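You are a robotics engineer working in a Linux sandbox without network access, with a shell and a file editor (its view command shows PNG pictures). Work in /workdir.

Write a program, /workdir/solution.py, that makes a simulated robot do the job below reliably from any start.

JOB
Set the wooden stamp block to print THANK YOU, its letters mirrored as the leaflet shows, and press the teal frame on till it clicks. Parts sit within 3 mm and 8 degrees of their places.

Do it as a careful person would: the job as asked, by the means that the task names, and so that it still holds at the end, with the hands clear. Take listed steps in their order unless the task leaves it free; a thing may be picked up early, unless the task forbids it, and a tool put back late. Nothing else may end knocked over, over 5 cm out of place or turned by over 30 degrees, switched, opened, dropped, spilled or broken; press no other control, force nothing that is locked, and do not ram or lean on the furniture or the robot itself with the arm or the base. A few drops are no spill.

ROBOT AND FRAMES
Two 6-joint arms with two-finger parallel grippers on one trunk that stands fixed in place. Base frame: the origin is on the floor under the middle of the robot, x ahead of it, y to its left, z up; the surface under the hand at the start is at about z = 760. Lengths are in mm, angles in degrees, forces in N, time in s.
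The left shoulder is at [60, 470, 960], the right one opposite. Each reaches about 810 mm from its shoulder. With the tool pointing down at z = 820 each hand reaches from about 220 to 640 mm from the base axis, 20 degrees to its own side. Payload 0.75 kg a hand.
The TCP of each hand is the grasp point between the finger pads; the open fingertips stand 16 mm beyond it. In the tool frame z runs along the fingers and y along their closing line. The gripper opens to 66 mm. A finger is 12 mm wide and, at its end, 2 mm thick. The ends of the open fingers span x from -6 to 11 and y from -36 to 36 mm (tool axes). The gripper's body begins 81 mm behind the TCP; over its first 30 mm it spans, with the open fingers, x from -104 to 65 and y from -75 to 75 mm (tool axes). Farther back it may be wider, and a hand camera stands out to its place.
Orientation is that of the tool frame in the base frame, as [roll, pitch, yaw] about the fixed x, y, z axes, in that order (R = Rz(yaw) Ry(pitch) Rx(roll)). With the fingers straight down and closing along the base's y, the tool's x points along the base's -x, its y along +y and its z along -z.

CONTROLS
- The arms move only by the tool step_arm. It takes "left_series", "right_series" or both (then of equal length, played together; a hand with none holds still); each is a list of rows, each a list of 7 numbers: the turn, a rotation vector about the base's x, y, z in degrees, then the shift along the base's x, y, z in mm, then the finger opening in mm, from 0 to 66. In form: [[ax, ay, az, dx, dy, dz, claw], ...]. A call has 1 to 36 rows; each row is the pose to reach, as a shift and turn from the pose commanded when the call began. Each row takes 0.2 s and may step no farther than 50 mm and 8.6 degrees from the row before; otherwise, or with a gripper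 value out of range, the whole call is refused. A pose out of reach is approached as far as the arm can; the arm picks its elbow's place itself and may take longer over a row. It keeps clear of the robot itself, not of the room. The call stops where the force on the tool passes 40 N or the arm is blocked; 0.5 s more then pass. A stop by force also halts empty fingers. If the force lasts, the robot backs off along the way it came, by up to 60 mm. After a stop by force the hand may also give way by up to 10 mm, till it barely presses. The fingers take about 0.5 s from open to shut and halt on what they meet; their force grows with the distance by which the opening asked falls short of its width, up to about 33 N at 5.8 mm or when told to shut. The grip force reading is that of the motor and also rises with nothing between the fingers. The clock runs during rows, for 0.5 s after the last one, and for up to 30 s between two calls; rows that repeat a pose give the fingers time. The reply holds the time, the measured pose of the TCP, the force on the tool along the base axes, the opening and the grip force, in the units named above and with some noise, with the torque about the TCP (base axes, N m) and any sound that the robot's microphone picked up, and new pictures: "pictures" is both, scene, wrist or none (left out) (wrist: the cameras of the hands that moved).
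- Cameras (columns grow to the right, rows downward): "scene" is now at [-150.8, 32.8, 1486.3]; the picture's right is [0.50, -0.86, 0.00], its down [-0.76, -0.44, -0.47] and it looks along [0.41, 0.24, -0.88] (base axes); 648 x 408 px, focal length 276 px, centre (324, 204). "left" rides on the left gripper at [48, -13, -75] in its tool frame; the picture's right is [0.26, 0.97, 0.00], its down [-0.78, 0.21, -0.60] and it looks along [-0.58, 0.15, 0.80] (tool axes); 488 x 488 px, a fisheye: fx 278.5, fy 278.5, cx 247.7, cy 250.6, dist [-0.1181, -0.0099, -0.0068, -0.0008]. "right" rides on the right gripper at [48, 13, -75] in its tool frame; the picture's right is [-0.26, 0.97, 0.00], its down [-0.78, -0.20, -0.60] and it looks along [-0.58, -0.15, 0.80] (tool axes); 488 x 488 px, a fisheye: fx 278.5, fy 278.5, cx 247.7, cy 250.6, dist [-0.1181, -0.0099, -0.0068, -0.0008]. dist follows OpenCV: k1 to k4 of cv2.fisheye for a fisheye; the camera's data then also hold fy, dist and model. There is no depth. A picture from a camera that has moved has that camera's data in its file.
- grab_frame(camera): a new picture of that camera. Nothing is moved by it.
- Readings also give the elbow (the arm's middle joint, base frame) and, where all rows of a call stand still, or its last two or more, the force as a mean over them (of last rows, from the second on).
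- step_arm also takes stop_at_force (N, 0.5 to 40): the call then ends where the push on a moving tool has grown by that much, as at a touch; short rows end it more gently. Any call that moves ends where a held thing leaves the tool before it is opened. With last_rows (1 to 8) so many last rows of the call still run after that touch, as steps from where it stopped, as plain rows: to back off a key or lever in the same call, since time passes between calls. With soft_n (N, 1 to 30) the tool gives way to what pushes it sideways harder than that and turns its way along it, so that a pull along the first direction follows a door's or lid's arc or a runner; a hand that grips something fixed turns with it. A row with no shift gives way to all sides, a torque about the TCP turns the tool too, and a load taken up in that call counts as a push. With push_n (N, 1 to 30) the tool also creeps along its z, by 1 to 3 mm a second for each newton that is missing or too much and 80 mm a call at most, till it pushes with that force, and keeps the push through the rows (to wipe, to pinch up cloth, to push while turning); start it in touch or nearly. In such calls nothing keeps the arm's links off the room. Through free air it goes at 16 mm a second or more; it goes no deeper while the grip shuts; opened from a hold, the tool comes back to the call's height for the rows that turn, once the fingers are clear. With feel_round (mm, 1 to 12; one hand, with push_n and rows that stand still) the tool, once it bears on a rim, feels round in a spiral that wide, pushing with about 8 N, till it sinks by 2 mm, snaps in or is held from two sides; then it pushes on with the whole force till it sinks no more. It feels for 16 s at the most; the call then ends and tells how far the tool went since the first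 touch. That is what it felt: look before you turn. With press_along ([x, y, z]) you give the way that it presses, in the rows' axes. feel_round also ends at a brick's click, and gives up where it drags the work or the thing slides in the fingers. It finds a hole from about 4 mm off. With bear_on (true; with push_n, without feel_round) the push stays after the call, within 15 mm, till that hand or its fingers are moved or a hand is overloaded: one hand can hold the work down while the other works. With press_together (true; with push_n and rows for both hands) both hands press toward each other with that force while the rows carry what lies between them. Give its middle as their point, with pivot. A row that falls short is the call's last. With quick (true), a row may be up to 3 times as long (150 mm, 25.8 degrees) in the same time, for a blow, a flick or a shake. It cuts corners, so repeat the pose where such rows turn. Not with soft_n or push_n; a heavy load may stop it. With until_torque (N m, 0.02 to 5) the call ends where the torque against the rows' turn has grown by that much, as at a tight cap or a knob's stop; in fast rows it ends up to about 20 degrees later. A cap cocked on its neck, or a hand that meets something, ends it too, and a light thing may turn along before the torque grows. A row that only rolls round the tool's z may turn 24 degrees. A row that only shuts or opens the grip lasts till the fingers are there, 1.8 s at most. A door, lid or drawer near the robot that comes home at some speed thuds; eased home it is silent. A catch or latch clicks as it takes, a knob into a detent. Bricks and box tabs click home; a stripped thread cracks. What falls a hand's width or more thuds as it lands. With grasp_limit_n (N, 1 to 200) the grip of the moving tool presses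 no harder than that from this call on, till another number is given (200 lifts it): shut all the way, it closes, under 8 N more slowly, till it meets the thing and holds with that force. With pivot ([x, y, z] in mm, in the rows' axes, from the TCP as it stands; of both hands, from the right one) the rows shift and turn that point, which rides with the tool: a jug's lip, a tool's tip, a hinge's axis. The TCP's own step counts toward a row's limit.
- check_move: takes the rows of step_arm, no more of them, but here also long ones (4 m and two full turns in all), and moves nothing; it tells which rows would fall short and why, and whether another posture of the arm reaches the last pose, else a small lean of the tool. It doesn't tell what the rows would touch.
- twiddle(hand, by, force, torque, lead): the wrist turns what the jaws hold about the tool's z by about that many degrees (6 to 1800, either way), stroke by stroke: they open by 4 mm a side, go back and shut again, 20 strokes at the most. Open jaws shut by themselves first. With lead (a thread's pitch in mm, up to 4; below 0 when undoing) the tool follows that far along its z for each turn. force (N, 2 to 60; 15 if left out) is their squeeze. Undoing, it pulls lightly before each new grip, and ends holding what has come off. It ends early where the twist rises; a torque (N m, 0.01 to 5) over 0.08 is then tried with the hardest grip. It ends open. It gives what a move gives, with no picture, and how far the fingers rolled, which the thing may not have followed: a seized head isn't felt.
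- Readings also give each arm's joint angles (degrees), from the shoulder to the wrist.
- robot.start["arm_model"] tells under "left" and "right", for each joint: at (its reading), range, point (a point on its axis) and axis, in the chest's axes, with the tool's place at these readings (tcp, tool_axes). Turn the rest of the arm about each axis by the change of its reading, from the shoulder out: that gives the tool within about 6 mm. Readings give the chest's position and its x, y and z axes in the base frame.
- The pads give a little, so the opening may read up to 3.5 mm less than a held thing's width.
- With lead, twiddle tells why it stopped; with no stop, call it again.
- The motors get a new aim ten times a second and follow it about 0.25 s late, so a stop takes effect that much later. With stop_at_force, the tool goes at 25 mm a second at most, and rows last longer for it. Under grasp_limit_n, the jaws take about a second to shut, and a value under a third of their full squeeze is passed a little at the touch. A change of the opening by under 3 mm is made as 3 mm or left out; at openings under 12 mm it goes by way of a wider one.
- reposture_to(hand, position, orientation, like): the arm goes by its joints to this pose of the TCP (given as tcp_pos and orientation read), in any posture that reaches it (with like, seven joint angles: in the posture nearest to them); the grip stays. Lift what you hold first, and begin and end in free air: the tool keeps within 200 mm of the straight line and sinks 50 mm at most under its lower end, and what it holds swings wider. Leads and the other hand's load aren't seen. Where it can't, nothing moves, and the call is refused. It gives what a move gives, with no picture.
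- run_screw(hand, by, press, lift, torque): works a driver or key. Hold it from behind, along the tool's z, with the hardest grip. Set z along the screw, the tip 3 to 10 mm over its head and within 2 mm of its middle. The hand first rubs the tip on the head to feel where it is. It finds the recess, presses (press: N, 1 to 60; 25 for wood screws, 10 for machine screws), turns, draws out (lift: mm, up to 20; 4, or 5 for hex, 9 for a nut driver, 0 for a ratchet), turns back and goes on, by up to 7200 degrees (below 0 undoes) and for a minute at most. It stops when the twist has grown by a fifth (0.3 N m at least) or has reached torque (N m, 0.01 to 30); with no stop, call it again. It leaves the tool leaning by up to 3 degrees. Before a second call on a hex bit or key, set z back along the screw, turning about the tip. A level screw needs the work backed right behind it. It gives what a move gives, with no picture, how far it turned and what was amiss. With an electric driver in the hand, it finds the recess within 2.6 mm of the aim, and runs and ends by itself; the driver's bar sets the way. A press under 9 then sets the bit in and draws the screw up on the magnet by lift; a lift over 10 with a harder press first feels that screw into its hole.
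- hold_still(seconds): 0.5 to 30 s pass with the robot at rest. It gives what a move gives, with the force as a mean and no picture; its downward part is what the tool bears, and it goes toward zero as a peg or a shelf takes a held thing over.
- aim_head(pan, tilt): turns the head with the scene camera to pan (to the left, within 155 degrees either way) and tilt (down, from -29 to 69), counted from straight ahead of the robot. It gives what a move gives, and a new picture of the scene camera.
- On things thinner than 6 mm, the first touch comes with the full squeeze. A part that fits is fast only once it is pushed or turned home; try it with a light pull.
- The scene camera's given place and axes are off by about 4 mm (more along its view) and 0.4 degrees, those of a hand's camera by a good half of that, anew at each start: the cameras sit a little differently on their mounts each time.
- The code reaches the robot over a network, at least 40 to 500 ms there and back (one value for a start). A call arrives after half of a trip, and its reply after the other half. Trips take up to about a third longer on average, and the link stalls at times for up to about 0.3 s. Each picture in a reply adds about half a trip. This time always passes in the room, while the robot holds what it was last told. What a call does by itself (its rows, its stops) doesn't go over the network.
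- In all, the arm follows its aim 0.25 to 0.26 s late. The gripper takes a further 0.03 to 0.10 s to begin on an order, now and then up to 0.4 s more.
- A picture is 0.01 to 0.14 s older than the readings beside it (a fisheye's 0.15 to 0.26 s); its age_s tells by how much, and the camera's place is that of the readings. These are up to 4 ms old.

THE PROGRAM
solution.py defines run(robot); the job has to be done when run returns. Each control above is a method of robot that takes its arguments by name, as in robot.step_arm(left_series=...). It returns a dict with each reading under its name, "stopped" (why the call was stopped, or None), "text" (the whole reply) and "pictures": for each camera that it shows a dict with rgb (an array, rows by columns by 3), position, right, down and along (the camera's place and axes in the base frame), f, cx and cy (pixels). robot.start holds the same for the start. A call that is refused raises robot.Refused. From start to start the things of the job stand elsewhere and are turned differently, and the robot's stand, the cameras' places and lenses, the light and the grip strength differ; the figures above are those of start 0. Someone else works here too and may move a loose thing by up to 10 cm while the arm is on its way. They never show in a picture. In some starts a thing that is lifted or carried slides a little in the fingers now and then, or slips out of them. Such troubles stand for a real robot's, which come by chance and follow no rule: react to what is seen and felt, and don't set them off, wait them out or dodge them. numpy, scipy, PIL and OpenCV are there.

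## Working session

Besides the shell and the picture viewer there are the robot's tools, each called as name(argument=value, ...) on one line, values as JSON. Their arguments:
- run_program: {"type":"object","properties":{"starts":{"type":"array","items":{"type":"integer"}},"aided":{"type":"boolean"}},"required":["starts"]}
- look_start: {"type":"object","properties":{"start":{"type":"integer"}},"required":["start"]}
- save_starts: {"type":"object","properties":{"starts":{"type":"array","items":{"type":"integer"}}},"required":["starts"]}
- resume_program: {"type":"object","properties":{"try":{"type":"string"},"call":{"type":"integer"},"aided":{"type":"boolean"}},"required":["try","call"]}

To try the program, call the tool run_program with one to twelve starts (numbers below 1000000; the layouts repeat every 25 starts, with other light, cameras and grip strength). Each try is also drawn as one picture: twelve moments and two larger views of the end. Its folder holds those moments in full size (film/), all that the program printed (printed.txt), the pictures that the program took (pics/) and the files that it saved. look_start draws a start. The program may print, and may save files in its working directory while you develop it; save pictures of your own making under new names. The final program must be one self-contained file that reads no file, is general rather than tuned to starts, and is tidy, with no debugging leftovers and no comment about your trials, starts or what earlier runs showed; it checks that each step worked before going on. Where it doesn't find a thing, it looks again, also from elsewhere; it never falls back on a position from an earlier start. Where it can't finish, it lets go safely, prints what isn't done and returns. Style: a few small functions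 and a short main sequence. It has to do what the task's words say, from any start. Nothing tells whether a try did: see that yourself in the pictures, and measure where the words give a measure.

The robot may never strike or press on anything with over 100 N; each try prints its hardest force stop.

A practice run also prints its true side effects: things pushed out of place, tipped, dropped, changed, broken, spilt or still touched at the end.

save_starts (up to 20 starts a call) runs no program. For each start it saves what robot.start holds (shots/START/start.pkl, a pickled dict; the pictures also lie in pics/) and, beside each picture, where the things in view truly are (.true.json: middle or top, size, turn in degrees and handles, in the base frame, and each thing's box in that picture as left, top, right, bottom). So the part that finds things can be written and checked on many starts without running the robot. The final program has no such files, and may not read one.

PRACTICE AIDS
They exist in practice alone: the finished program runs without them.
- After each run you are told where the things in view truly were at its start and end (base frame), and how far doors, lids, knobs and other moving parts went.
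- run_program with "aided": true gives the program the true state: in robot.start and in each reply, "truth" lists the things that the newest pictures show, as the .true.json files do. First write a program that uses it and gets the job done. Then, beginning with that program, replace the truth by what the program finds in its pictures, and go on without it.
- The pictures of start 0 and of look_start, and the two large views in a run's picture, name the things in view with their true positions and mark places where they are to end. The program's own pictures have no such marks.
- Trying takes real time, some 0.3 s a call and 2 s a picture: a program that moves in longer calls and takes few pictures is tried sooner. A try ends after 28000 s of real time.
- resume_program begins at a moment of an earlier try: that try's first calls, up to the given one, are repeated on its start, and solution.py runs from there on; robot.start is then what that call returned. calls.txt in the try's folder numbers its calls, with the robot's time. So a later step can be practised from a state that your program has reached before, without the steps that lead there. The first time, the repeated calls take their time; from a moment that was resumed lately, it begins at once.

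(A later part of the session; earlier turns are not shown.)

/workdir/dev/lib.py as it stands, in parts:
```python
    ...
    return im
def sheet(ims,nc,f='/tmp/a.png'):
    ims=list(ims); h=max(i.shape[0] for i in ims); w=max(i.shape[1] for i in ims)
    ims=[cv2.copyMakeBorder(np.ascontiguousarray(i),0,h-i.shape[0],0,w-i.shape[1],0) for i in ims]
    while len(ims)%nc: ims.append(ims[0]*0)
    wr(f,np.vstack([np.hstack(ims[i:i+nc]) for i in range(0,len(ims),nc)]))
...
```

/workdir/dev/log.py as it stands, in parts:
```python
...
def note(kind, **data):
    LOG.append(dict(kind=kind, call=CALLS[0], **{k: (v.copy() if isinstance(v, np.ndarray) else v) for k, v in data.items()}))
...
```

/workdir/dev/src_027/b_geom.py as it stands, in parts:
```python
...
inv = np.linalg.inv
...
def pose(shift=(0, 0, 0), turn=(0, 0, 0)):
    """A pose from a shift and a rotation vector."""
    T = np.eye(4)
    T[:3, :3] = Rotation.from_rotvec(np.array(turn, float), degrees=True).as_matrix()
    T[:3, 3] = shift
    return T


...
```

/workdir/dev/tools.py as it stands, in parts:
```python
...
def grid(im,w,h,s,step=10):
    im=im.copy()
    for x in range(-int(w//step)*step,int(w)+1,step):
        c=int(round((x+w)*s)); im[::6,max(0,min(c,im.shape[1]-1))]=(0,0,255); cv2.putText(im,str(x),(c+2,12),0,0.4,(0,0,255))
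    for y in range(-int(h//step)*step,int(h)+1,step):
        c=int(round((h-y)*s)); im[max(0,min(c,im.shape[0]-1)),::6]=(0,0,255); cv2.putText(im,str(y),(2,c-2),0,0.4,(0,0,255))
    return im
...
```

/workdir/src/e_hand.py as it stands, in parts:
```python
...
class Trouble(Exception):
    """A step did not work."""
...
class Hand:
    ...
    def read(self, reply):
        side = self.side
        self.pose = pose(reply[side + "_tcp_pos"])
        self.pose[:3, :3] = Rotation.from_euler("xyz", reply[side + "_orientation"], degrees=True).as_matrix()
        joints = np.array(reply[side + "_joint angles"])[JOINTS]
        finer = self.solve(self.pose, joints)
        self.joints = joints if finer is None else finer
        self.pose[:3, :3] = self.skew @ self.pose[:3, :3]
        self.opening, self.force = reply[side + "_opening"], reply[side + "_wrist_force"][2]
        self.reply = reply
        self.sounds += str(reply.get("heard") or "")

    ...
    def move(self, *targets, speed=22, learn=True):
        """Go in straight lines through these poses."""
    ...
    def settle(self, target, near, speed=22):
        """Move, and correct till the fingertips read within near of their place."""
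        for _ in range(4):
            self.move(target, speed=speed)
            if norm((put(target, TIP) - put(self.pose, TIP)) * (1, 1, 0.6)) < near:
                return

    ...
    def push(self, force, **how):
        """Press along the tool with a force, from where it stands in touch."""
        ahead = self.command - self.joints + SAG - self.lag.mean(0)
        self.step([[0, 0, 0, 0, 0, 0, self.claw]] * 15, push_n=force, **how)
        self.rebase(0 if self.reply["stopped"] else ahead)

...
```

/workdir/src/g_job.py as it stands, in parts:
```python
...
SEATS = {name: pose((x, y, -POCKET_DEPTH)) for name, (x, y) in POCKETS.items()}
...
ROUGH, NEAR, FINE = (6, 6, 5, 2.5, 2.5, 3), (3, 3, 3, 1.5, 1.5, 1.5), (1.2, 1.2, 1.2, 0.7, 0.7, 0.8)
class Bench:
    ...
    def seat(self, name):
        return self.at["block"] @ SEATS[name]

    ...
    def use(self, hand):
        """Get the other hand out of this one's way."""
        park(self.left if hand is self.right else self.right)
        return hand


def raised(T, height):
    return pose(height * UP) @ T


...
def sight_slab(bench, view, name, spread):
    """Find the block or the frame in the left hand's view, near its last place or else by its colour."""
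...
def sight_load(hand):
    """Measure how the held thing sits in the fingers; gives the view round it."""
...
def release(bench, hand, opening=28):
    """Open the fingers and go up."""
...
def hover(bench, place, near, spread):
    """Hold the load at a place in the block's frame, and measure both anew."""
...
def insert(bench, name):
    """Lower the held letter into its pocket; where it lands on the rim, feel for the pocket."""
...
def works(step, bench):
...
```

```bash
cd /workdir && cat src/f_find.py src/g_job.py
```

```text
# ---------------------------------------------------------------- finding things

def is_wood(r, g, b):
    return (r > 1.55 * b + 6) & (r > 1.15 * g) & (g > 1.12 * b)


def is_teal(r, g, b):
    return (g > 1.3 * r + 5) & (b > 0.9 * g) & (b < 1.3 * g)


def is_green(r, g, b):
    return (g > 1.15 * r + 2) & (b < 1.02 * g) & (g < 130)


def redness(colours):
    return colours @ (1, -1.6, 0.6) / (colours[..., 0] + 30)


def slabs(view, centre, half, test, size):
    """Likely poses of a rectangle of one colour at the height of centre, the best first."""
    colours, seen, places = view.plan(centre, half, 3)
    votes = np.float32(np.where(test(*colours.transpose(2, 0, 1)), 1, -1) * seen)
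    reach = int(norm(size) / 6) + 8
    x, y = np.mgrid[-reach:reach + 1, -reach:reach + 1][::-1] * 3.0
    scores, yaws = [], np.arange(0, 180, 5)
    for cos, sin in zip(np.cos(np.radians(yaws)), np.sin(np.radians(yaws))):
        outside = np.maximum(abs(x * cos + y * sin) - size[0] / 2, abs(y * cos - x * sin) - size[1] / 2)
        inside, ring = outside < 0, (outside > 0) & (outside < 20)
        kernel = np.float32(inside / inside.sum() - 0.5 * ring / ring.sum())
        scores.append(cv2.filter2D(votes, -1, kernel, borderType=cv2.BORDER_CONSTANT))
    score, found = np.max(scores, 0), []
    while score.max() > 0.45 and len(found) < 3:
        at = np.unravel_index(score.argmax(), score.shape)
        found.append(flat(*places[at], yaws[np.argmax(np.array(scores)[:, at[0], at[1]])]))
        score[norm(places - places[at], axis=2) < 50] = 0
    return found


def centred(patches):
    patches = np.reshape(patches, (len(patches), -1))
    return unit(patches - patches.mean(1, keepdims=True))


def glyph_patch(parts, yaw):
    image = np.zeros((115, 115), np.float32)
    polygons = [put(flat(0, 0, 0, yaw), [(x, y, 0) for x, y in part])[:, :2] for part in parts]
    cv2.fillPoly(image, [np.int32((p * 5 + 57).round()) for p in polygons], 1)
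    return cv2.GaussianBlur(image, (0, 0), 3)[2::5, 2::5]


GLYPH_YAWS = np.arange(0, 360, 10)
GLYPH_PATCHES = centred([glyph_patch(parts, yaw) for parts in GLYPHS.values() for yaw in GLYPH_YAWS])


def read_glyph(view, spot):
    """For each letter, how well it matches the red mark at spot, and its pose if it is that letter."""
    grid = np.dstack([*np.meshgrid(*[np.arange(-11, 12.0)] * 2), np.zeros((23, 23))])
    trials = [(spot + (x, y, 0), scale) for x in np.linspace(-2.4, 2.4, 7) for y in np.linspace(-2.4, 2.4, 7)
              for scale in (0.88, 1, 1.13)]
    uv = view.pixels(np.vstack([place + grid * scale for place, scale in trials]))
    patches = np.maximum(redness(view.sample(view.rgb, uv)), 0).reshape(len(trials), -1)
    match = (centred(patches) @ GLYPH_PATCHES.T).reshape(len(trials), len(GLYPHS), -1)
    readings = {}
    for name, scores in zip(GLYPHS, match.transpose(1, 0, 2)):
        trial, yaw = np.unravel_index(scores.argmax(), scores.shape)
        readings[name] = scores.max(), flat(*trials[trial][0] - LETTER_HEIGHT * UP, GLYPH_YAWS[yaw])
    return readings


def red_marks(view, centre, half):
    """Middles of the red marks of about a glyph's size, taken to lie at the height of centre."""
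    colours, seen, places = view.plan(centre, half, 1)
    red = cv2.GaussianBlur(np.float32(redness(colours)), (0, 0), 0.8) * seen
    count, labels, stats, _ = cv2.connectedComponentsWithStats(
        cv2.morphologyEx(np.uint8(red > 0.17), cv2.MORPH_CLOSE, np.ones((3, 3))))
    marks = []
    for label in range(1, count):
        if stats[label, 4] >= 12 and stats[label, 2:4].max() < 28:
            points = np.float32(places[labels == label][:, :2])
            marks.append(np.r_[cv2.minEnclosingCircle(points)[0], centre[2]])
    return marks


# ---------------------------------------------------------------- the bench

# The pockets in the leaflet's order, in the block's frame.
POCKETS = {"T": (42, 26), "H": (21, 26), "A": (0, 26), "N": (-21, 26), "K": (-42, 26),
           "Y": (21, -26), "O": (0, -26), "U": (-21, -26)}
SEATS = {name: pose((x, y, -POCKET_DEPTH)) for name, (x, y) in POCKETS.items()}
SYMMETRY = {"H": 180, "N": 180, "O": 90}
# Colour, size, and the heights at which the top may lie.
SLABS = {"block": (is_wood, (118, 88), [BLOCK_HEIGHT]), "frame": (is_teal, (125, 95), [FRAME_HEIGHT, 28, 45, 60]),
         "tray": (is_green, (220, 130), [6])}
PARKING = {"left": (330, 290, 890), "right": (330, -290, 890)}
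ROUGH, NEAR, FINE = (6, 6, 5, 2.5, 2.5, 3), (3, 3, 3, 1.5, 1.5, 1.5), (1.2, 1.2, 1.2, 0.7, 0.7, 0.8)


class Bench:
    """The two hands, where each thing was last seen, and which letters are set."""

    def __init__(self, robot):
        self.left, self.right = Hand(robot, "left"), Hand(robot, "right")
        self.at, self.seated, self.frame_rest = {}, {}, None
        scene, middle = View(robot.start["pictures"]["scene"]), np.array([430, 100, TABLE])
        for name, (test, size, heights) in SLABS.items():
            for place in slabs(scene, middle + heights[0] * UP, 400, test, size)[:1]:
                self.at[name] = nearest_turn(place, -45, 180)

    def seat(self, name):
        return self.at["block"] @ SEATS[name]

    def loose(self):
        return [name for name in POCKETS if name not in self.seated]

    def frame_astray(self):
        """Whether the frame lies away from where it was first taken."""
        return self.frame_rest is not None and norm((self.at["frame"] - self.frame_rest)[:3, 3]) > 30

    def latched(self):
        sounds = self.left.sounds if self.frame_rest is not None else ""
        return max(sounds.rfind("snap"), sounds.rfind("click")) > sounds.rfind("pop")

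    def use(self, hand):
        """Get the other hand out of this one's way."""
        park(self.left if hand is self.right else self.right)
        return hand


def raised(T, height):
    return pose(height * UP) @ T


def nearest_turn(T, yaw, period):
    """T turned by a multiple of period, to come nearest to yaw."""
    return T @ flat(0, 0, 0, round(wrap(yaw - yaw_of(T)) / period) * period)


def grip_on(height, turn=0, lean=0):
    """The tool's pose on a thing, with the fingertips this high over its origin."""
    return flat(0, 0, height, turn) @ pose(turn=(0, lean, 0)) @ DOWN @ pose(-TIP)


LETTER_GRIP, RIB_GRIP, RIB_OPENING = grip_on(13.5), grip_on(2.5), 14


def easy(hand, T):
    """Whether the hand gets to a pose and 45 mm over it with room to spare."""
    joints = [hand.joints_for(raised(T, height)) for height in (0, 45)]
    return all(q is not None and q[1] < 61 and q[2] > 38 and abs(q[5]) < 160 for q in joints)


def travel(hand, target, near=4):
    """Go to a pose by way of a height that clears all things."""
    lacking = TABLE + {None: 70, "frame": 84}.get(hand.load, 76) - hand.pose[2, 3]
    if norm(target[:2, 3] - hand.pose[:2, 3]) > 15 and lacking > 0:
        hand.move(raised(hand.pose, lacking + 8))
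    hand.settle(target, near)


def park(hand):
    if norm(hand.pose[:3, 3] - PARKING[hand.side]) > 30:
        travel(hand, flat(*PARKING[hand.side], np.clip(yaw_of(hand.pose @ DOWN), -100, 100)) @ DOWN, 20)


# ---------------------------------------------------------------- looking

def lookouts(bench, names, hands):
    """Bring a hand over the last places of these things, then all over the bench."""
    places = [bench.at[name][:2, 3] for name in names if name in bench.at]
    grid = [np.array([x, y]) for x in (320, 480) for y in range(-260, 461, 120)]
    for place in places + sorted(grid, key=lambda p: norm(p - (places + grid)[0]))[:9]:
        hand = min(hands, key=lambda h: norm(place - h.pivots[1, :2]))
        out = place - hand.pivots[1, :2]
        travel(bench.use(hand), flat(*place - unit(out) * max(0, norm(out) - 500), 905) @ DOWN, 15)
        if not hand.load and hand.claw < 66:
            hand.grip(66)
        yield hand, place


def without_frame(view):
    teal = np.float32(is_teal(*cv2.GaussianBlur(view.rgb, (0, 0), 1).transpose(2, 0, 1)))
    view.hidden = np.maximum(view.hidden, cv2.dilate(teal, np.ones((5, 5))))
    return view


def clear_view(hand, view=None):
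    """The hand's picture, but for its fingers and what they hold."""
    view = (view or hand.look()).behind(hand.parts())
    if hand.load == "frame":
        return without_frame(view)
    return view.behind([put(hand.pose @ hand.held, box(9, 9, 0, LETTER_HEIGHT))]) if hand.load else view


def fit_block(bench, view, guess, spread):
    """Fit the block together with the letters that are set in it."""
    shade = view.behind([put(guess @ seat, box(9, 9, 5, LETTER_HEIGHT)) for seat in bench.seated.values()], 2)
    free = view.sample(shade.hidden - view.hidden, view.pixels(put(guess, BLOCK[:, 0]))[None])[0] < 0.5
    letters = [(put(seat, point), *rest) for name, seat in bench.seated.items() for point, *rest in RELIEF[name][::2]]
    return fit(view, guess, np.array([*BLOCK[free], *letters]), spread)


def by_colour(view, name, near, yaw=-45):
    """Guesses at the pose of the block or the frame."""
    test, size, heights = SLABS[name]
    return [nearest_turn(guess, yaw, 180) for height in heights
            for guess in slabs(view, np.r_[near[:2, 3], TABLE + height], 220, test, size)]


def find_block(bench, view, last, spread):
    place, share = fit_block(bench, view, last, spread)
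    guesses = by_colour(view, "block", last, yaw_of(last) if bench.seated else -45) if share < 0.62 else []
    return best([(place, share)] + [fit_block(bench, view, guess, ROUGH) for guess in guesses])


def find_frame(view, last):
    """Fit the frame lying flat, or else leaning on the block."""
    guesses = [last, *by_colour(view, "frame", last)]
    place, share = best(fit(view, guess, FRAME, ROUGH) for guess in guesses)
    for guess, turn in product(guesses[:5] if share < 0.7 else [], ((28, 0, 0), (-28, 0, 0), (0, 20, 0), (0, -20, 0))):
        leaning = flat(*guess[:2, 3], TABLE + 33, yaw_of(guess)) @ pose(turn=turn)
        place, share = best([(place, share), fit(view, leaning, FRAME, (8, 8, 5, 5, 5, 4))])
    for shift in (30, -30, 15, -15, 8, -8):
        place, share = best([(place, share), fit(view, place @ pose((shift, 0, 0)), FRAME, ROUGH)])
    return place, share


def sight_slab(bench, view, name, spread):
    """Find the block or the frame in the left hand's view, near its last place or else by its colour."""
    last = bench.at.get(name, flat(*view.camera[:2, 3], TABLE, -45))
    place, share = find_block(bench, view, last, spread) if name == "block" else find_frame(view, last)
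    note(name, share=share, T=place)
    if share < (0.52 if name == "block" else 0.62):
        return False
    bench.at[name] = place
    if name == "block" or not bench.frame_astray():
        bench.at[name] = bench.left.level(place)
        view.camera = bench.left.pose @ bench.left.mount
    return True


def search_slab(bench, name):
    for hand, _ in lookouts(bench, [name], [bench.left]):
        if sight_slab(bench, clear_view(hand), name, ROUGH):
            return
    raise Trouble(f"the {name} is nowhere to be seen")


def sight_letters(bench, hand, around, half):
    """Note the poses of the loose letters that stand near a place; gives their names."""
    view, found = clear_view(hand), {}
    eye = view.camera[:3, 3]
    for mark in red_marks(view, np.r_[around[:2], TABLE + 26], half):
        higher = mark + (eye - mark) * 19 / (eye - mark)[2]
        if "block" in bench.at and (abs(put(inv(bench.at["block"]), higher)[:2]) < (62, 47)).all():
            mark = higher
        name, (score, guess) = max(read_glyph(view, mark).items(), key=lambda item: item[1][0])
        if score > found.get(name, (0.78,))[0] and name not in bench.seated:
            guesses = [guess @ flat(0, 0, 0, yaw) for yaw in (range(0, 180, 15) if name == "O" else [0])]
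            fits = [fit(view, g, LETTERS[name], (2, 2, 4, 2.5, 2.5, 4)) for g in guesses]
            found[name] = score, *best(fits)
    for name, (score, letter, share) in found.items():
        note("letter", name=name, score=score, share=share, T=letter)
        if name in SYMMETRY:
            letter = nearest_turn(letter, yaw_of(bench.at.get(name, bench.at.get("tray", letter))), SYMMETRY[name])
        if share > 0.55 and norm(letter[:3, 3] - eye) < 170 and len(found) == 1:
            letter = hand.level(letter, 0.5)
        bench.at[name] = flat(*put(letter, (0, 0, 16)) - 16 * UP, yaw_of(letter))
    return list(found)


def search_letter(bench, name):
    for hand, place in lookouts(bench, [name, "tray"], [bench.left, bench.right]):
        if name in sight_letters(bench, hand, place, 150):
            return
    raise Trouble(f"the letter {name} is nowhere to be seen")


def sight_load(hand):
    """Measure how the held thing sits in the fingers; gives the view round it."""
    view, edges = hand.look(), FRAME if hand.load == "frame" else HELD_LETTERS[hand.load]
    between = view.behind(hand.parts()[::2], 0)
    place, share = fit(between, hand.pose @ hand.held, edges, (1.5, 1, 1.5, 1.5, 2.5, 1.5))
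    if share < 0.55:
        place, share = best([(place, share), fit(between, place, edges, (4, 1, 4, 2, 8, 3))])
    note("held", name=hand.load, share=share, T=place, held=inv(hand.pose) @ place)
    if share < 0.4:
        raise Trouble(f"{hand.load} has slid in the fingers")
    hand.held = inv(hand.pose) @ place
    return clear_view(hand, view)


def sight_under(bench, view, frame, spread):
    """Find the block through the frame's windows; gives the frame's pose on the block."""
    block, share = fit_block(bench, view, bench.at["block"], spread)
    note("block", share=share, T=block)
    note("through", share=share, T=inv(bench.at["block"]) @ block)
    if share < 0.4:
        raise Trouble("the block does not show through the frame")
    bench.at["block"] = block
    note("end", T=inv(block) @ frame, force=bench.left.force)
    return inv(block) @ frame


def sight_laid_frame(bench):
    """The pose on the block of the frame that lies loose on it."""
    hand, last = bench.left, bench.at["frame"]
    view = hand.look()
    between = view.behind(hand.parts()[::2], 0)
    guesses = [flat(*last[:2, 3], bench.at["block"][2, 3] + height, yaw_of(last)) for height in (19, 12, 5)]
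    rough, _ = best(fit(between, guess, FRAME, (2, 2, 3, 4, 3.5, 1.5)) for guess in guesses)
    frame, share = fit(between, rough, FRAME, (1, 1, 1, 1.5, 1.5, 1))
    note("frame", share=share, T=frame)
    if share < 0.4:
        raise Trouble("the frame does not lie on the block")
    bench.at["frame"] = frame
    return sight_under(bench, without_frame(clear_view(hand, view)), frame, NEAR)


def confirm_seated(bench, view, name):
    """Check that a letter stands in its pocket; one that does not counts as loose again."""
    letter, share = fit(view, bench.seat(name), np.array(RELIEF[name]), (0.7, 0.7, 0.5, 1, 1, 2))
    note("seated", name=name, T=inv(bench.seat(name)) @ letter, share=share)
    foot = put(inv(bench.at["block"]) @ letter, LETTER_HEIGHT * UP) - LETTER_HEIGHT * UP
    if share < 0.5 or norm(foot - SEATS[name][:3, 3]) > 2:
        del bench.seated[name]
        bench.at[name] = bench.seat(name)
        raise Trouble(f"{name} does not sit in its pocket")
    bench.seated[name] = pose((*foot[:2], -POCKET_DEPTH))


# ---------------------------------------------------------------- handling

def approach(bench, hand, name, grip, opening):
    """Bring the open fingers round a thing, looking again on the way down."""
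    travel(bench.use(hand), bench.at[name] @ raised(grip, 45))
    hand.grip(opening)
    for height, near in ((18, 2.5), (0, 1.5)):
        last = bench.at[name]
        if name in SLABS:
            seen = sight_slab(bench, clear_view(hand), name, ROUGH)
        else:
            seen = name in sight_letters(bench, hand, last[:2, 3], 32)
        if not seen:
            (search_slab if name in SLABS else search_letter)(bench, name)
        if not seen or norm(bench.at[name][:2, 3] - last[:2, 3]) > height + 6:
            raise Trouble(f"{name} was not where it had been")
        hand.settle(bench.at[name] @ raised(grip, height), near, speed=8)


def pick(bench, hand, name, grip):
    """Lift a standing letter or the frame."""
    approach(bench, hand, name, grip, 20 if name == "frame" else 34)
    hand.grip(0)
    if not (2 < hand.opening < 7 if name == "frame" else 11 < hand.opening < 17):
        raise Trouble(f"{name} is not in the fingers")
    hand.load, hand.held = name, inv(hand.pose) @ bench.at[name]
    hand.move(raised(hand.pose, 50), speed=12)


def release(bench, hand, opening=28):
    """Open the fingers and go up."""
    if hand.load:
        place = hand.pose @ hand.held
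        bench.at[hand.load], hand.load = flat(*place[:3, 3], yaw_of(place)), None
    hand.grip(opening)
    hand.settle(raised(hand.pose, 34), 8, speed=8)


def put_down(bench, hand, spot):
    travel(hand, raised(spot @ inv(hand.held), 58), 8)
    hand.settle(raised(spot @ inv(hand.held), 7), 3, speed=12)
    hand.touch_down(24)
    release(bench, hand, hand.opening + 12)


def room(bench, points, but):
    """How far these points are from the things on the bench, but for one."""
    sizes = {"block": (59, 44), "frame": (63, 48), "tray": (110, 65)}
    return min(norm(np.maximum(abs(put(inv(place), points)[..., :2]) - sizes.get(name, 9), 0), axis=-1).min()
               for name, place in bench.at.items() if name != but and name not in bench.seated)


def free_spot(bench, hand):
    """A clear place on the table from which the left hand can take the held letter."""
    spots = [flat(x, y, TABLE, yaw_of(hand.pose @ hand.held) + turn) for turn in (0, 45, -45, 90, -90, 135, -135, 180)
             for x in (315, 280, 350) for y in (-10, 25, -45, 60, 200)]
    for spot in sorted(spots, key=lambda spot: -min(room(bench, spot[:3, 3], hand.load), 50) // 10):
        if easy(hand, spot @ inv(hand.held)) and easy(bench.left, spot @ LETTER_GRIP):
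            return spot
    raise Trouble(f"there is no place for {hand.load}")


def draw_block_near(bench):
    """Slide the block into the left hand's reach, held by the wall of an empty corner pocket."""
    hand, block = bench.use(bench.left), bench.at["block"]
    corners = [(x, y) for x in (-1, 1) for y in (-1, 1) if (42 * x, 26 * y) not in map(POCKETS.get, bench.seated)]
    grips = [pose(wall) @ grip_on(-4, turn + flip, lean) for lean in (0, 8, -8, 16, -16, 24, -24) for flip in (0, 180)
             for x, y in corners for wall, turn in (((42 * x, 39.7 * y, 0), 0), ((55.2 * x, 26 * y, 0), 90))]
    grip = next((grip for grip in grips if easy(hand, block @ grip)), None)
    pockets, outline = put(block, [seat[:3, 3] for seat in SEATS.values()]), put(block, BLOCK[:, 0])
    shifts = [np.array([x, y, 0]) for x in range(0, -151, -10) for y in range(-20, 111, 10)]
    shifts = [shift for shift in shifts if norm((pockets + shift - hand.pivots[1])[:, :2], axis=1).max() < 566]
    if grip is None or not shifts:
        raise Trouble("the block is out of reach")
    shift = min(shifts, key=lambda shift: norm(shift) - 5 * min(room(bench, outline + shift, "block"), 20))
    approach(bench, hand, "block", grip, 20)
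    hand.grip(0)
    hand.move(pose(shift + 2 * UP) @ hand.pose, speed=5, learn=False)
    bench.at["block"] = pose(shift) @ bench.at["block"]
    release(bench, hand)
    search_slab(bench, "block")


def ferry(bench, name):
    """Bring a letter to where the left hand reaches it upright."""
    for lean, hand, turn, side in product(range(0, 31, 6), (bench.right, bench.left), (0, 90, -90, 180), (1, -1)):
        grip = grip_on(10, turn, lean * side)
        if easy(hand, bench.at[name] @ grip):
            pick(bench, hand, name, grip)
            return put_down(bench, hand, free_spot(bench, hand))
    raise Trouble(f"{name} is out of reach")


def hover(bench, place, near, spread):
    """Hold the load at a place in the block's frame, and measure both anew."""
    hand = bench.left
    for _ in range(3):
        last = bench.at["block"]
        travel(hand, last @ place @ inv(hand.held), near)
        if not sight_slab(bench, sight_load(hand), "block", spread):
            search_slab(bench, "block")
        if norm(bench.at["block"][:3, 3] - last[:3, 3]) < 4 * spread[0]:
            return
        if spread is FINE:
            break
    raise Trouble("the block does not stay in its place")


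def insert(bench, name):
    """Lower the held letter into its pocket; where it lands on the rim, feel for the pocket."""
    hand = bench.left

    def over(height):
        return bench.seat(name) @ pose(height * UP) @ inv(hand.held)

    def offset():
        note("end", T=inv(bench.seat(name)) @ hand.pose @ hand.held, force=hand.force)
        return (inv(bench.seat(name)) @ hand.pose @ hand.held)[:3, 3]

    hover(bench, raised(SEATS[name], 42), 4, ROUGH)
    hand.settle(over(28), 2, speed=8)
    for _ in range(3):
        hover(bench, raised(SEATS[name], 17), 2, FINE)
        hand.move(over(14), speed=4)
        hand.move(over(1), speed=1.8, learn=False)
        if offset()[2] > 3.5:
            hand.push(6, feel_round=3)
        if sight_slab(bench, sight_load(hand), "block", NEAR) and offset()[2] < 3.8 and abs(offset()[1]) < 1.8:
            return release(bench, hand)
    raise Trouble(f"{name} does not go into its pocket")


# ---------------------------------------------------------------- the job

def set_letter(bench, name):
    if not all(easy(bench.left, bench.seat(letter) @ LETTER_GRIP) for letter in bench.loose()):
        draw_block_near(bench)
    if name not in bench.at:
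        search_letter(bench, name)
    if not easy(bench.left, bench.at[name] @ LETTER_GRIP):
        ferry(bench, name)
    pick(bench, bench.left, name, LETTER_GRIP)
    insert(bench, name)
    bench.seated[name] = SEATS[name]
    view = clear_view(bench.left)
    if sight_slab(bench, view, "block", NEAR):
        confirm_seated(bench, view, name)


def check_letters(bench):
    hand = bench.left
    travel(bench.use(hand), bench.at["block"] @ pose((25, 0, 0)) @ grip_on(60))
    hand.grip(66)
    last, view = bench.at["block"], clear_view(hand)
    if not sight_slab(bench, view, "block", ROUGH):
        search_slab(bench, "block")
    if norm((bench.at["block"] - last)[:3, 3]) > 20:
        raise Trouble("the block was not where it had been")
    for name in POCKETS:
        confirm_seated(bench, view, name)


def fetch_frame(bench):
    hand = bench.left
    travel(hand, bench.at["block"] @ grip_on(38), 3)
    sight_slab(bench, clear_view(hand), "block", NEAR)
    if "frame" not in bench.at:
        search_slab(bench, "frame")
    pick(bench, hand, "frame", RIB_GRIP)
    bench.frame_rest, hand.sounds = bench.at["frame"], ""
    travel(hand, raised(bench.at["block"], 48) @ inv(hand.held))


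def lay_frame(bench):
    """Line the held frame up lengthwise, just over the letters, and let go of it."""
    hand, middle = bench.left, (bench.seated["T"] + bench.seated["K"])[0, 3] / 2

    def over(height):
        return bench.at["block"] @ pose((middle, 0, height)) @ inv(hand.held)

    hand.settle(over(36), 1.5, speed=4)
    sight_under(bench, sight_load(hand), hand.pose @ hand.held, NEAR)
    for play in np.arange(0.35, 1, 0.05):
        hand.move(over(30), speed=3)
        hand.move(over(23), speed=1.5)
        offset = sight_under(bench, sight_load(hand), hand.pose @ hand.held, NEAR)
        if abs(offset[0, 3] - middle) < play and abs(offset[1, 3]) < 1 + play and abs(yaw_of(offset)) < play:
            break
    bench.at["frame"], hand.load = hand.pose @ hand.held, None
    hand.grip(RIB_OPENING)


def round_rib(bench, shift=0):
    """The pose with the fingers round the rib of the laid frame, shifted across the block."""
    return flat(*put(bench.at["frame"], 5 * UP), yaw_of(bench.at["block"])) @ pose((0, shift, 0)) @ grip_on(0)


def jog_frame(bench):
    """Nudge the laid frame to and fro; tells whether it has sunk over the letters by its own weight."""
    hand = bench.left
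    for _ in range(5):
        offset = sight_laid_frame(bench)
        if put(offset, box(50, 34, 0, 0))[:, 2].max() < 6.5:
            return True
        if abs(turn_of(offset)[1]) > 7:
            break
        reach = math.copysign(hand.opening / 2, offset[1, 3])
        shifts = 0, -offset[1, 3] - reach, -offset[1, 3] + reach, 0
        hand.move(*[round_rib(bench, shift) for shift in shifts], speed=2.5, learn=False)
    return False


def press_frame(bench):
    hand = bench.left
    hand.settle(round_rib(bench), 1.5, speed=3)
    hand.grip(0)
    if not 2 < hand.opening < 7:
        raise Trouble("the frame's rib is not in the fingers")
    for force in (10, 17, 24, 30):
        if not bench.latched():
            hand.push(force)
    hand.push(3)
    release(bench, hand, RIB_OPENING)
    if not bench.latched():
        raise Trouble("the frame has not clicked home")


def fit_frame(bench):
    fetch_frame(bench)
    for _ in range(6):
        lay_frame(bench)
        if jog_frame(bench):
            return press_frame(bench)
        pick(bench, bench.left, "frame", RIB_GRIP)
    raise Trouble("the frame does not go over the letters")


def let_go(bench):
    """Leave both hands empty and up."""
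    for hand in (bench.left, bench.right):
        if hand.load and hand.opening > (2 if hand.load == "frame" else 9):
            put_down(bench, hand, bench.frame_rest if hand.load == "frame" else free_spot(bench, hand))
        elif hand.claw == 0:
            release(bench, hand, hand.opening + 10)


def next_step(bench):
    """Do what the state of the work calls for; a frame that has gone astray is put back first."""
    let_go(bench)
    if bench.frame_astray():
        pick(bench, bench.left, "frame", RIB_GRIP)
    elif bench.loose():
        if not bench.seated:
            search_slab(bench, "block")
        set_letter(bench, bench.loose()[0])
    else:
        check_letters(bench)
        fit_frame(bench)


def withdraw(bench):
    let_go(bench)
    park(bench.left)


def works(step, bench):
    try:
        step(bench)
    except Trouble as trouble:
        note("trouble", text=str(trouble))
        print(f"Mishap: {trouble}.")
        return False
    return True


def run(robot):
    bench, mishaps = Bench(robot), 0
    while not bench.latched() and mishaps < 20:
        mishaps += not works(next_step, bench)
    any(works(withdraw, bench) for _ in range(3))
    if bench.loose():
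        print("Not done: these letters are not set:", *bench.loose())
    print("The frame has clicked home." if bench.latched() else "Not done: the frame is not pressed on.")
```

```bash
cd /workdir && cat dev/ins.py dev/log.py && ls runs | tail -50 && python3 dev/ins.py '030_*' '027_*' | tail -60
```

```text
import sys; sys.path.insert(0,'/workdir/dev')
from show import *
rows=[]
for pat in sys.argv[1:]:
  for d in sorted(glob.glob('/workdir/runs/'+pat)):
    if not os.path.exists(d+'/log.pkl'): continue
    L=[e for e in pickle.load(open(d+'/log.pkl','rb')) if e['kind'] in('end','seated','held','block')]
    load=None
    for i,e in enumerate(L):
        if e['kind']=='held': load=e['name']
        if e['kind']=='end' and load!='frame' and L[i-1]['kind']=='block' and L[i-1]['call']==e['call'] and L[i-2]['kind']=='held' and L[i-2]['call']==e['call']:
            nxt=next((f for f in L[i+1:] if f['kind'] in('seated','held')),None)
            res='retry' if nxt is None or nxt['kind']=='held' else f"share {nxt['share']:.2f} {six(nxt['T'])}"
            rows.append((os.path.basename(d),e['call'],load,six(e['T']),res))
rows.sort(key=lambda r:-r[3][2])
print(len(rows))
for r in rows[:28]: print(*r)
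A=np.array([r[3] for r in rows if r[4]!='retry']); print(np.percentile(A,[1,10,50,90,99],axis=0))
print('lateral'); rows.sort(key=lambda r:-abs(r[3][:2]).max())
for r in rows[:14]: print(*r)

# ---- development logging
import pickle, time, traceback
LOG = []; CALLS = [0]
def note(kind, **data):
    LOG.append(dict(kind=kind, call=CALLS[0], **{k: (v.copy() if isinstance(v, np.ndarray) else v) for k, v in data.items()}))
class Spy:
    def __init__(s, robot): s._r = robot; s.start = robot.start; s.Refused = robot.Refused
    def __getattr__(s, k):
        def call(**kw):
            CALLS[0] += 1; rep = getattr(s._r, k)(**kw)
            extra = [l for l in rep['text'].split('\n') if not l.startswith(('clock', 'left', 'right', 'chest', 'head'))] if k != 'grab_frame' else []
            note('call', name=k, extra=extra, truth=rep.get('truth'), rep={a: b for a, b in rep.items() if a not in ('pictures', 'text', 'truth')})
            return rep
        return call
_look = Hand.look
def look(self):
    v = _look(self); note('look', side=self.side, pose=self.pose, mount=self.mount.copy(), opening=self.opening, grey=float(v.lens['rgb'][::7, ::7].mean())); return v
Hand.look = look
_follow = Hand.follow
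def follow(self, path, learn):
    q0 = self.joints.copy(); _follow(self, path, learn)
    note('follow', side=self.side, q0=q0, goal=path[-1], c=self.command, q=self.joints, n=len(path), lag=self.lag, learn=learn, miss=put(self.chain(self.joints)[0],TIP)-put(self.chain(path[-1])[0],TIP))
Hand.follow = follow
_run = run
def run(robot):
    try: _run(Spy(robot))
    except Exception: print(traceback.format_exc()[-700:])
    finally: pickle.dump(LOG, open('log.pkl', 'wb')); print('cpu', round(time.process_time()))
015_start3
016_start2
017_start2
018_start2
019_start15
019_start23
019_start4
019_start5
019_start6
019_start7
020_start23
021_start23
022_start23
023_start23
024_start23
025_start23
026_start108
026_start109
026_start110
026_start111
026_start112
026_start113
026_start114
026_start116
027_start118
027_start119
027_start120
027_start121
027_start122
027_start124
027_start200
027_start201
027_start202
027_start203
027_start204
027_start205
028_start23
029_start23
030_start119
030_start120
030_start205
030_start306
030_start307
030_start308
030_start309
030_start310
030_start311
030_start312
030_start313
030_start314
205
027_start119 123 T [  1.7  -2.6   9.8  -0.1  -1.5  -0.5] retry
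030_start306 255 N [ -3.9   0.3   9.5   0.0   4.9  -0.8] retry
030_start306 268 N [  4.0  -0.9   9.1  -0.6  -1.2  -1.3] retry
030_start306 262 N [  4.3  -0.9   9.1  -1.3  -0.7   0.7] retry
027_start119 132 T [  0.3  -1.1   7.7  -1.0  -7.1  -1.1] retry
027_start119 140 T [ -1.1   0.2   7.6  -0.8  -1.7  -0.6] retry
030_start310 369 U [  0.9  -5.3   4.7  -1.7  -0.4   1.0] retry
027_start119 48 T [  1.4  -4.3   4.2  -0.7  -6.3  -0.8] retry
030_start310 242 K [ -0.5  -1.1   4.2   0.4  -0.6  -0.3] retry
030_start306 93 H [ -0.6  -1.1   4.2  -1.2   0.2  -0.1] retry
027_start119 64 T [ -0.3  -3.7   4.0  -0.0  -0.5   0.5] retry
027_start119 56 T [  1.3  -4.3   3.9   0.9  -4.2  -1.0] retry
030_start119 144 A [  0.5  -0.3   3.6   0.1  -1.1  -0.1] share 0.82 [  0.1  -0.2   0.0   0.1  -0.0  -0.3]
027_start118 198 N [  0.3  -0.2   3.5  -0.2  -1.3   0.8] share 0.79 [  0.0  -0.1  -0.1  -0.0   0.1   0.9]
027_start119 324 N [ -0.4  -0.8   3.5  -1.0   0.5   0.1] share 0.78 [ -0.1  -0.3  -0.2   0.1   0.2   0.6]
027_start124 242 K [  0.5   0.1   3.5  -0.2  -0.8  -0.5] share 0.76 [  0.3   0.1   0.2  -0.3  -0.5  -0.8]
030_start205 351 U [  0.8   0.3   3.5  -0.0  -0.6  -0.1] share 0.87 [  0.1  -0.0   0.0   0.0  -0.2  -0.5]
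030_start306 195 N [ -1.4   0.4   3.5  -0.6  -0.7   0.7] share 0.10 [  0.1   0.1  -0.0  -0.0   0.1  -0.8]
030_start119 94 H [  0.6   0.3   3.4  -0.5  -1.6  -0.0] share 0.86 [  0.0  -0.0  -0.1  -0.1   0.0   0.2]
027_start121 136 A [  0.4   0.4   3.4  -0.0  -1.2  -0.1] share 0.82 [  0.2   0.0   0.0  -0.0  -0.0  -0.1]
027_start124 52 T [  1.2   0.2   3.3   0.5  -1.7   0.1] share 0.82 [  0.6   0.0   0.1  -0.1   0.5   0.3]
030_start119 272 Y [  0.4   0.1   3.3  -0.1  -1.8   0.2] share 0.85 [ -0.1   0.0  -0.1  -0.1  -0.1   0.1]
027_start205 201 N [  0.7  -0.3   3.2   0.6  -0.9   0.3] share 0.79 [  0.2  -0.2  -0.1  -0.1   0.3   1.2]
030_start314 172 N [  0.2   0.8   3.2   0.6  -1.2   0.7] share 0.75 [ -0.1  -0.1  -0.1   0.0   0.1   0.1]
027_start120 252 K [  0.2  -0.3   3.2   0.5  -1.5   0.5] share 0.79 [  0.0  -0.0  -0.1  -0.1   0.1  -0.1]
030_start310 96 H [  0.6   0.4   3.1   0.8  -0.8  -0.2] share 0.84 [ -0.2  -0.0  -0.2  -0.2  -0.1   0.3]
027_start201 242 K [ -0.4  -0.3   3.1  -0.3   0.4   0.1] share 0.85 [ -0.0  -0.2  -0.1   0.1   0.2  -0.1]
027_start203 127 H [  1.7  -0.5   3.0  -0.1  -0.7  -0.0] share 0.86 [ -0.0  -0.2  -0.2   0.1   0.2   0.1]
[[ -1.0  -1.2  -3.1  -2.2  -6.2  -0.9]
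 [ -0.1  -0.5  -0.9  -0.9  -4.3  -0.5]
 [  0.9   0.1   1.1   0.2  -1.3   0.1]
 [  2.4   0.6   2.9   1.2   0.2   0.7]
 [  3.6   1.1   3.5   2.0   1.6   1.6]]
lateral
030_start310 369 U [  0.9  -5.3   4.7  -1.7  -0.4   1.0] retry
030_start306 262 N [  4.3  -0.9   9.1  -1.3  -0.7   0.7] retry
027_start119 56 T [  1.3  -4.3   3.9   0.9  -4.2  -1.0] retry
027_start119 48 T [  1.4  -4.3   4.2  -0.7  -6.3  -0.8] retry
030_start306 268 N [  4.0  -0.9   9.1  -0.6  -1.2  -1.3] retry
030_start306 255 N [ -3.9   0.3   9.5   0.0   4.9  -0.8] retry
030_start307 191 N [  3.8  -0.5  -3.4   0.6  -3.7   1.0] share 0.78 [  0.1  -0.3  -0.1   0.1   0.2   0.9]
027_start119 64 T [ -0.3  -3.7   4.0  -0.0  -0.5   0.5] retry
030_start309 222 N [  3.6  -0.8  -3.3  -2.2  -5.5  -0.8] share 0.72 [ -0.2  -0.2  -0.2   0.0  -0.1   0.8]
030_start120 204 N [  3.6  -0.1  -3.1  -0.3  -3.8   0.7] share 0.75 [  0.0  -0.1  -0.2  -0.1   0.1   0.8]
030_start306 464 U [  3.4   0.6  -2.2   0.3  -4.1   0.1] share 0.81 [  0.2  -0.1   0.1   0.1  -0.3  -0.3]
027_start122 339 U [  3.2   0.0  -1.1  -0.4  -4.4   0.1] share 0.84 [  0.0  -0.1  -0.1  -0.0  -0.2   0.8]
030_start311 192 N [  3.2   0.6  -2.6   0.3  -4.0   0.4] share 0.80 [  0.1  -0.0  -0.1  -0.1   0.1   0.6]
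027_start202 347 U [  3.2  -0.3  -1.2  -3.0  -5.5  -0.5] share 0.89 [  0.1   0.1   0.1  -0.1  -0.2   0.1]
```

```bash
cd /workdir && cat > dev/ins2.py <<'E'
exec(open('/workdir/dev/ins.py').read().split("rows.sort")[0])
import matplotlib; matplotlib.use('Agg'); import matplotlib.pyplot as plt
fig,ax=plt.subplots(1,2,figsize=(12,6))
for r in rows:
    c='b' if r[4]=='retry' else ('r' if float(r[4].split()[1])<0.55 else 'g')
    ax[0].plot(r[3][0],r[3][2],c+'.'); ax[1].plot(r[3][1],r[3][2],c+'.')
    if c=='r' or r[3][0]<-0.6: print(*r)
ax[0].grid(); ax[1].grid(); plt.savefig('/tmp/a.png',dpi=80)
E
python3 dev/ins2.py '030_*' '027_*' '026_*' '019_*' 2>&1 | tail -30; python3 dev/show.py 030_start306 held,end,seated,trouble 170 330
```

```text
Traceback (most recent call last):
  File "/workdir/dev/ins2.py", line 2, in <module>
    import matplotlib; matplotlib.use('Agg'); import matplotlib.pyplot as plt
    ^^^^^^^^^^^^^^^^^
ModuleNotFoundError: No module named 'matplotlib'
189 held name=N share=0.53 T=[381.4 176.3 817.3  -1.1   2.5  -9.1] held=[ -2.0   0.3 -32.3  -1.4   2.8  -0.3]
192 held name=N share=0.54 T=[380.1 176.2 795.8  -0.0  -0.3  -9.3] held=[ -2.1   0.2 -32.2  -1.4   2.7  -0.4]
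194 end T=[ -0.4   0.5   1.2  -0.2  -0.3   0.2] force=12.9
195 held name=N share=0.61 T=[378.6 177.3 779.9  -0.7  -0.7  -8.6] held=[ -3.1  -0.1 -30.0  -1.8   2.2  -0.1]
195 end T=[ -1.4   0.4   3.5  -0.6  -0.7   0.7] force=12.9
195 end T=[ -1.4   0.4   3.5  -0.6  -0.7   0.7] force=12.9
198 seated name=N T=[  0.1   0.1  -0.0  -0.0   0.1  -0.8] share=0.1
198 trouble text=N does not sit in its pocket
210 held name=N share=0.32 T=[377.0 176.6 816.4   0.3   4.0  -9.3] held=[ -8.2   1.0 -35.3   0.5   4.4  -0.3]
210 trouble text=N has slid in the fingers
228 held name=N share=0.55 T=[381.5 177.3 816.9   0.1   2.6  -9.8] held=[ -3.0   0.8 -34.1   0.2   2.9  -0.5]
231 held name=N share=0.53 T=[379.8 176.6 793.3  -0.3  -0.1  -8.5] held=[ -3.0   0.8 -34.4  -0.1   3.0  -0.0]
233 end T=[ -0.8  -0.2   0.9  -0.2   0.1  -0.2] force=4.7
234 held name=N share=0.61 T=[378.0 175.5 779.5  -0.9  -0.4  -9.0] held=[ -3.8   0.4 -32.1  -0.8   2.5   0.2]
234 end T=[ -1.6  -0.4   2.9  -1.0  -0.4   0.1] force=4.7
234 end T=[ -1.6  -0.4   2.9  -1.0  -0.4   0.1] force=4.7
237 seated name=N T=[ -0.2   0.3  -0.1  -0.1  -0.1  -0.9] share=0.1
237 trouble text=N does not sit in its pocket
247 held name=N share=0.55 T=[374.8 175.9 818.0   4.5  16.8  -7.6] held=[-10.6  -0.2 -29.4   3.4  17.1   1.2]
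251 held name=N share=0.51 T=[377.7 175.6 793.1  -0.3   0.3  -8.3] held=[-10.5  -2.1 -29.7   3.0  17.0   2.0]
253 end T=[  2.1  -1.1   8.0  -0.6  -0.7  -0.1] force=16.3
255 held name=N share=0.53 T=[376.7 173.9 785.6   0.4   4.9 -10.0] held=[-14.3  -2.6 -26.7   3.6  23.4   3.0]
255 end T=[ -3.9   0.3   9.5   0.0   4.9  -0.8] force=9.6
258 held name=N share=0.55 T=[383.3 173.0 793.4  -1.1  -7.5 -10.2] held=[-10.7  -1.9 -28.4   3.2  15.6   1.9]
260 end T=[  3.5  -0.9   8.8  -0.5  -0.5   0.3] force=17.3
262 held name=N share=0.47 T=[384.4 170.9 785.0  -1.0  -0.3  -8.4] held=[-10.6  -1.9 -28.6   3.0  16.0   1.6]
262 end T=[  4.3  -0.9   9.1  -1.3  -0.7   0.7] force=7.7
264 held name=N share=0.61 T=[381.3 173.3 795.6   0.3   0.2  -8.0] held=[-10.6  -1.2 -28.4   3.5  16.0   1.4]
266 end T=[  2.1  -0.6   9.5  -0.0  -0.3  -0.4] force=17.4
268 held name=N share=0.5 T=[382.9 171.0 784.9  -0.6  -1.3 -10.3] held=[-10.6  -2.2 -28.2   2.8  15.5   1.3]
268 end T=[  4.0  -0.9   9.1  -0.6  -1.2  -1.3] force=10.0
268 trouble text=N does not go into its pocket
289 held name=N share=0.55 T=[380.8 171.5 820.1  -1.1   1.8  -9.2] held=[ -2.6   0.1 -31.6  -1.2   1.8   0.2]
292 held name=N share=0.55 T=[378.4 173.9 795.7   0.7  -0.6  -8.6] held=[ -2.8   0.5 -31.1  -0.4   1.7   0.3]
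294 end T=[ -0.5   1.2   2.2   0.0  -0.1   0.0] force=6.6
295 held name=N share=0.56 T=[380.8 175.1 778.1  -0.0  -5.2  -9.8] held=[ -0.2   0.6 -31.7  -0.0  -3.4  -0.8]
295 end T=[  2.5   1.6   1.4   0.3  -5.3  -1.0] force=6.6
295 end T=[  2.5   1.6   1.4   0.3  -5.3  -1.0] force=6.6
298 seated name=N T=[  0.0  -0.1  -0.1  -0.1  -0.2   0.6] share=0.75
```

```bash
cd /workdir && cat > dev/ins2.py <<'E'
exec(open('/workdir/dev/ins.py').read().split("rows.sort")[0])
rows=[r for r in rows if r[4]!='retry']
rows.sort(key=lambda r:r[3][0])
for r in rows[:10]: print(*r)
print()
rows.sort(key=lambda r:r[3][0]+0.55*r[3][2])
for r in rows[:12]: print(*r, round(r[3][0]+0.55*r[3][2],1))
print(len(rows), np.percentile([r[3][0]+0.55*r[3][2] for r in rows],[1,10,50,90,99]))
for n in 'THANKYOU':
    A=np.array([r[3] for r in rows if r[2]==n]); print(n,len(A),A.mean(0).round(1),A.std(0).round(1))
E
python3 dev/ins2.py '030_*' '027_*' '026_*' '019_*' 2>&1 | tail -40
```

```text
030_start306 234 N [ -1.6  -0.4   2.9  -1.0  -0.4   0.1] share 0.10 [ -0.2   0.3  -0.1  -0.1  -0.1  -0.9]
030_start306 195 N [ -1.4   0.4   3.5  -0.6  -0.7   0.7] share 0.10 [  0.1   0.1  -0.0  -0.0   0.1  -0.8]
027_start205 631 T [ -1.0   0.0   1.0   0.4   3.1  -0.3] share 0.86 [  0.6  -0.0   0.1   0.0   0.5  -0.4]
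026_start114 317 O [ -0.9  -0.2   3.6  -0.3   2.6   0.5] share 0.85 [ -0.0  -0.1   0.0   0.1  -0.0   0.1]
026_start113 102 H [ -0.7   0.3   2.8   0.7   1.2   0.7] share 0.86 [ -0.1  -0.0  -0.2  -0.1   0.0   0.2]
030_start120 156 A [ -0.7   0.7   2.9   1.4   1.0   0.3] share 0.79 [ -0.1  -0.2  -0.1   0.1  -0.2  -0.4]
027_start204 163 A [ -0.6  -0.4   2.0  -0.2   1.4   0.2] share 0.79 [ -0.2   0.1  -0.1  -0.0  -0.2  -0.6]
026_start112 360 O [ -0.6  -0.2   0.9   0.0   2.0  -0.6] share 0.83 [ -0.0  -0.2   0.0   0.2  -0.0  -0.1]
026_start109 112 H [ -0.6  -0.2   2.6  -0.6   0.3   0.0] share 0.85 [ -0.1  -0.2  -0.2   0.1   0.2   0.0]
026_start109 219 N [ -0.5  -1.0   2.6  -1.3   0.3  -0.5] share 0.77 [ -0.0  -0.1  -0.1  -0.0   0.2   0.2]

027_start205 631 T [ -1.0   0.0   1.0   0.4   3.1  -0.3] share 0.86 [  0.6  -0.0   0.1   0.0   0.5  -0.4] -0.4
027_start201 376 U [ -0.4   0.8   0.3   0.4   1.0   0.7] share 0.87 [ -0.0  -0.1  -0.0   0.0  -0.2   0.4] -0.2
026_start114 102 H [ -0.2   0.5  -0.0   1.1   0.4   0.5] share 0.85 [ -0.1  -0.0  -0.2  -0.1   0.1  -0.0] -0.2
026_start112 360 O [ -0.6  -0.2   0.9   0.0   2.0  -0.6] share 0.83 [ -0.0  -0.2   0.0   0.2  -0.0  -0.1] -0.1
030_start306 234 N [ -1.6  -0.4   2.9  -1.0  -0.4   0.1] share 0.10 [ -0.2   0.3  -0.1  -0.1  -0.1  -0.9] 0.0
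030_start310 150 A [  0.3   0.3  -0.3   0.7  -1.0  -0.0] share 0.81 [ -0.2   0.1  -0.1  -0.1  -0.2  -0.4] 0.2
030_start313 158 A [  0.5   0.6  -0.3   0.7  -1.1   0.3] share 0.83 [ -0.1   0.1  -0.0  -0.1  -0.2  -0.2] 0.3
026_start114 49 T [  0.9  -0.3  -1.0   0.3  -1.5  -1.6] share 0.80 [ -0.1  -0.2  -0.1   0.1  -0.0  -0.6] 0.3
030_start309 273 K [  1.1  -0.4  -1.3  -1.1  -3.3  -0.3] share 0.75 [ -0.3  -0.1   0.0  -0.1  -0.4  -0.2] 0.3
026_start114 236 K [  0.2  -0.3   0.2   0.5  -0.3   0.2] share 0.82 [ -0.0  -0.1   0.1  -0.1  -0.2   0.0] 0.3
026_start114 150 A [  0.6  -0.5  -0.4  -1.0  -0.9   0.1] share 0.80 [ -0.0   0.1   0.0  -0.0  -0.1  -0.5] 0.4
019_start4 96 H [  0.8   0.0  -0.7  -0.5  -1.7  -0.5] share 0.86 [ -0.2   0.0  -0.2  -0.1   0.1  -0.1] 0.4
306 [ -0.1   0.7   1.5   2.6   3.1]
T 39 [  1.2   0.0   0.9   0.2  -1.5  -0.0] [  0.9   0.5   1.2   0.7   2.1   0.6]
H 38 [  0.8   0.2   1.5   0.1  -1.2   0.1] [  0.8   0.4   1.2   0.6   1.2   0.3]
A 38 [  0.9  -0.1   0.8   0.2  -1.9  -0.1] [  0.8   0.5   1.0   0.8   1.7   0.4]
N 41 [  1.1   0.0   1.2  -0.1  -1.3   0.1] [  1.2   0.6   2.0   0.7   1.6   0.5]
K 38 [  0.6   0.0   1.2   0.0  -1.4   0.0] [  0.9   0.4   1.5   0.7   1.6   0.4]
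Y 38 [  1.3   0.2   1.3   0.2  -2.1   0.2] [  0.7   0.4   1.2   0.8   1.9   0.4]
O 37 [  0.9  -0.0   0.8   0.3  -1.5   0.1] [  0.8   0.4   0.9   0.8   1.8   0.6]
U 37 [  1.3   0.2   0.6   0.0  -1.8   0.3] [  1.1   0.5   1.6   1.2   1.6   0.6]
```

```bash
cd /workdir && cp -r src dev/src_030 && python3 - <<'E'
import re
p='src/g_job.py'; s=open(p).read()
old=s[s.index("def insert(bench, name):"):s.index("# ---------------------------------------------------------------- the job")]
new='''def insert(bench, name):
    """Lower the held letter into its pocket; where it lands on the rim, feel for the pocket or aim anew."""
    hand = bench.left

    def over(aim, height):
        return bench.seat(name) @ pose((aim, 0, height)) @ inv(hand.held)

    def offset():
        note("end", T=inv(bench.seat(name)) @ hand.pose @ hand.held)
        return (inv(bench.seat(name)) @ hand.pose @ hand.held)[:3, 3]

    hover(bench, raised(SEATS[name], 42), 4, ROUGH)
    hand.settle(over(0, 28), 2, speed=8)
    for aim in (0.5, 1.2, 0):
        hover(bench, raised(SEATS[name], 17), 2, FINE)
        hand.move(over(aim, 14), speed=4)
        hand.move(over(aim, 1), speed=1.8, learn=False)
        if offset()[2] > 3.5:
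            hand.push(6, feel_round=3)
        seen = sight_slab(bench, sight_load(hand), "block", NEAR)
        x, y, z = offset()
        if seen and x > -1.2 and abs(y) < 1.8 and z < 3.8:
            return release(bench, hand)
    raise Trouble(f"{name} does not go into its pocket")


'''
s=s.replace(old,new)
s=s.replace('note("end", T=inv(block) @ frame, force=bench.left.force)','note("end", T=inv(block) @ frame)')
s=s.replace('''    any(works(withdraw, bench) for _ in range(3))
''','''    for _ in range(3):
        if works(withdraw, bench):
            break
''')
open(p,'w').write(s)
p='src/e_hand.py'; s=open(p).read()
s=s.replace('''        self.opening, self.force = reply[side + "_opening"], reply[side + "_wrist_force"][2]
        self.reply = reply
''','''        self.opening, self.reply = reply[side + "_opening"], reply
''')
open(p,'w').write(s)
E
grep -n "\.force" src/*.py dev/log.py; cat > dev/final.sh <<'E'
#!/bin/bash
cd /workdir; cat src/[a-z]_*.py | sed '/^\s*note(/d' > "${1:-solution.py}"; python3 -m py_compile "${1:-solution.py}"
E
chmod +x dev/final.sh; dev/final.sh /tmp/final.py; awk 'length>120{print FILENAME": "FNR": "length}' /tmp/final.py; wc /tmp/final.py; python3 -m pyflakes /tmp/final.py 2>&1 | head; python3 - <<'E'
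import ast,re
s=open('/tmp/final.py').read(); t=ast.parse(s)
names=set()
for n in ast.walk(t):
    if isinstance(n,(ast.FunctionDef,ast.ClassDef)): names.add(n.name)
    if isinstance(n,ast.Name) and isinstance(n.ctx,ast.Store): names.add(n.id)
    if isinstance(n,ast.Attribute) and isinstance(n.ctx,ast.Store): names.add(n.attr)
    if isinstance(n,ast.arg): names.add(n.arg)
print([n for n in names if len(re.findall(r'\b'+n+r'\b',s))<2])
print(sorted([(n.end_lineno-n.lineno+1,n.name) for n in ast.walk(t) if isinstance(n,ast.FunctionDef)])[-8:])
E
dev/build.sh
```

```text
 1087  6179 48355 /tmp/final.py
python3.13: No module named pyflakes
['run']
[(16, 'edge_peaks'), (17, 'lay_frame'), (18, 'slabs'), (19, 'draw_block_near'), (19, 'move'), (20, 'sight_letters'), (23, 'insert'), (26, 'fit')]
```

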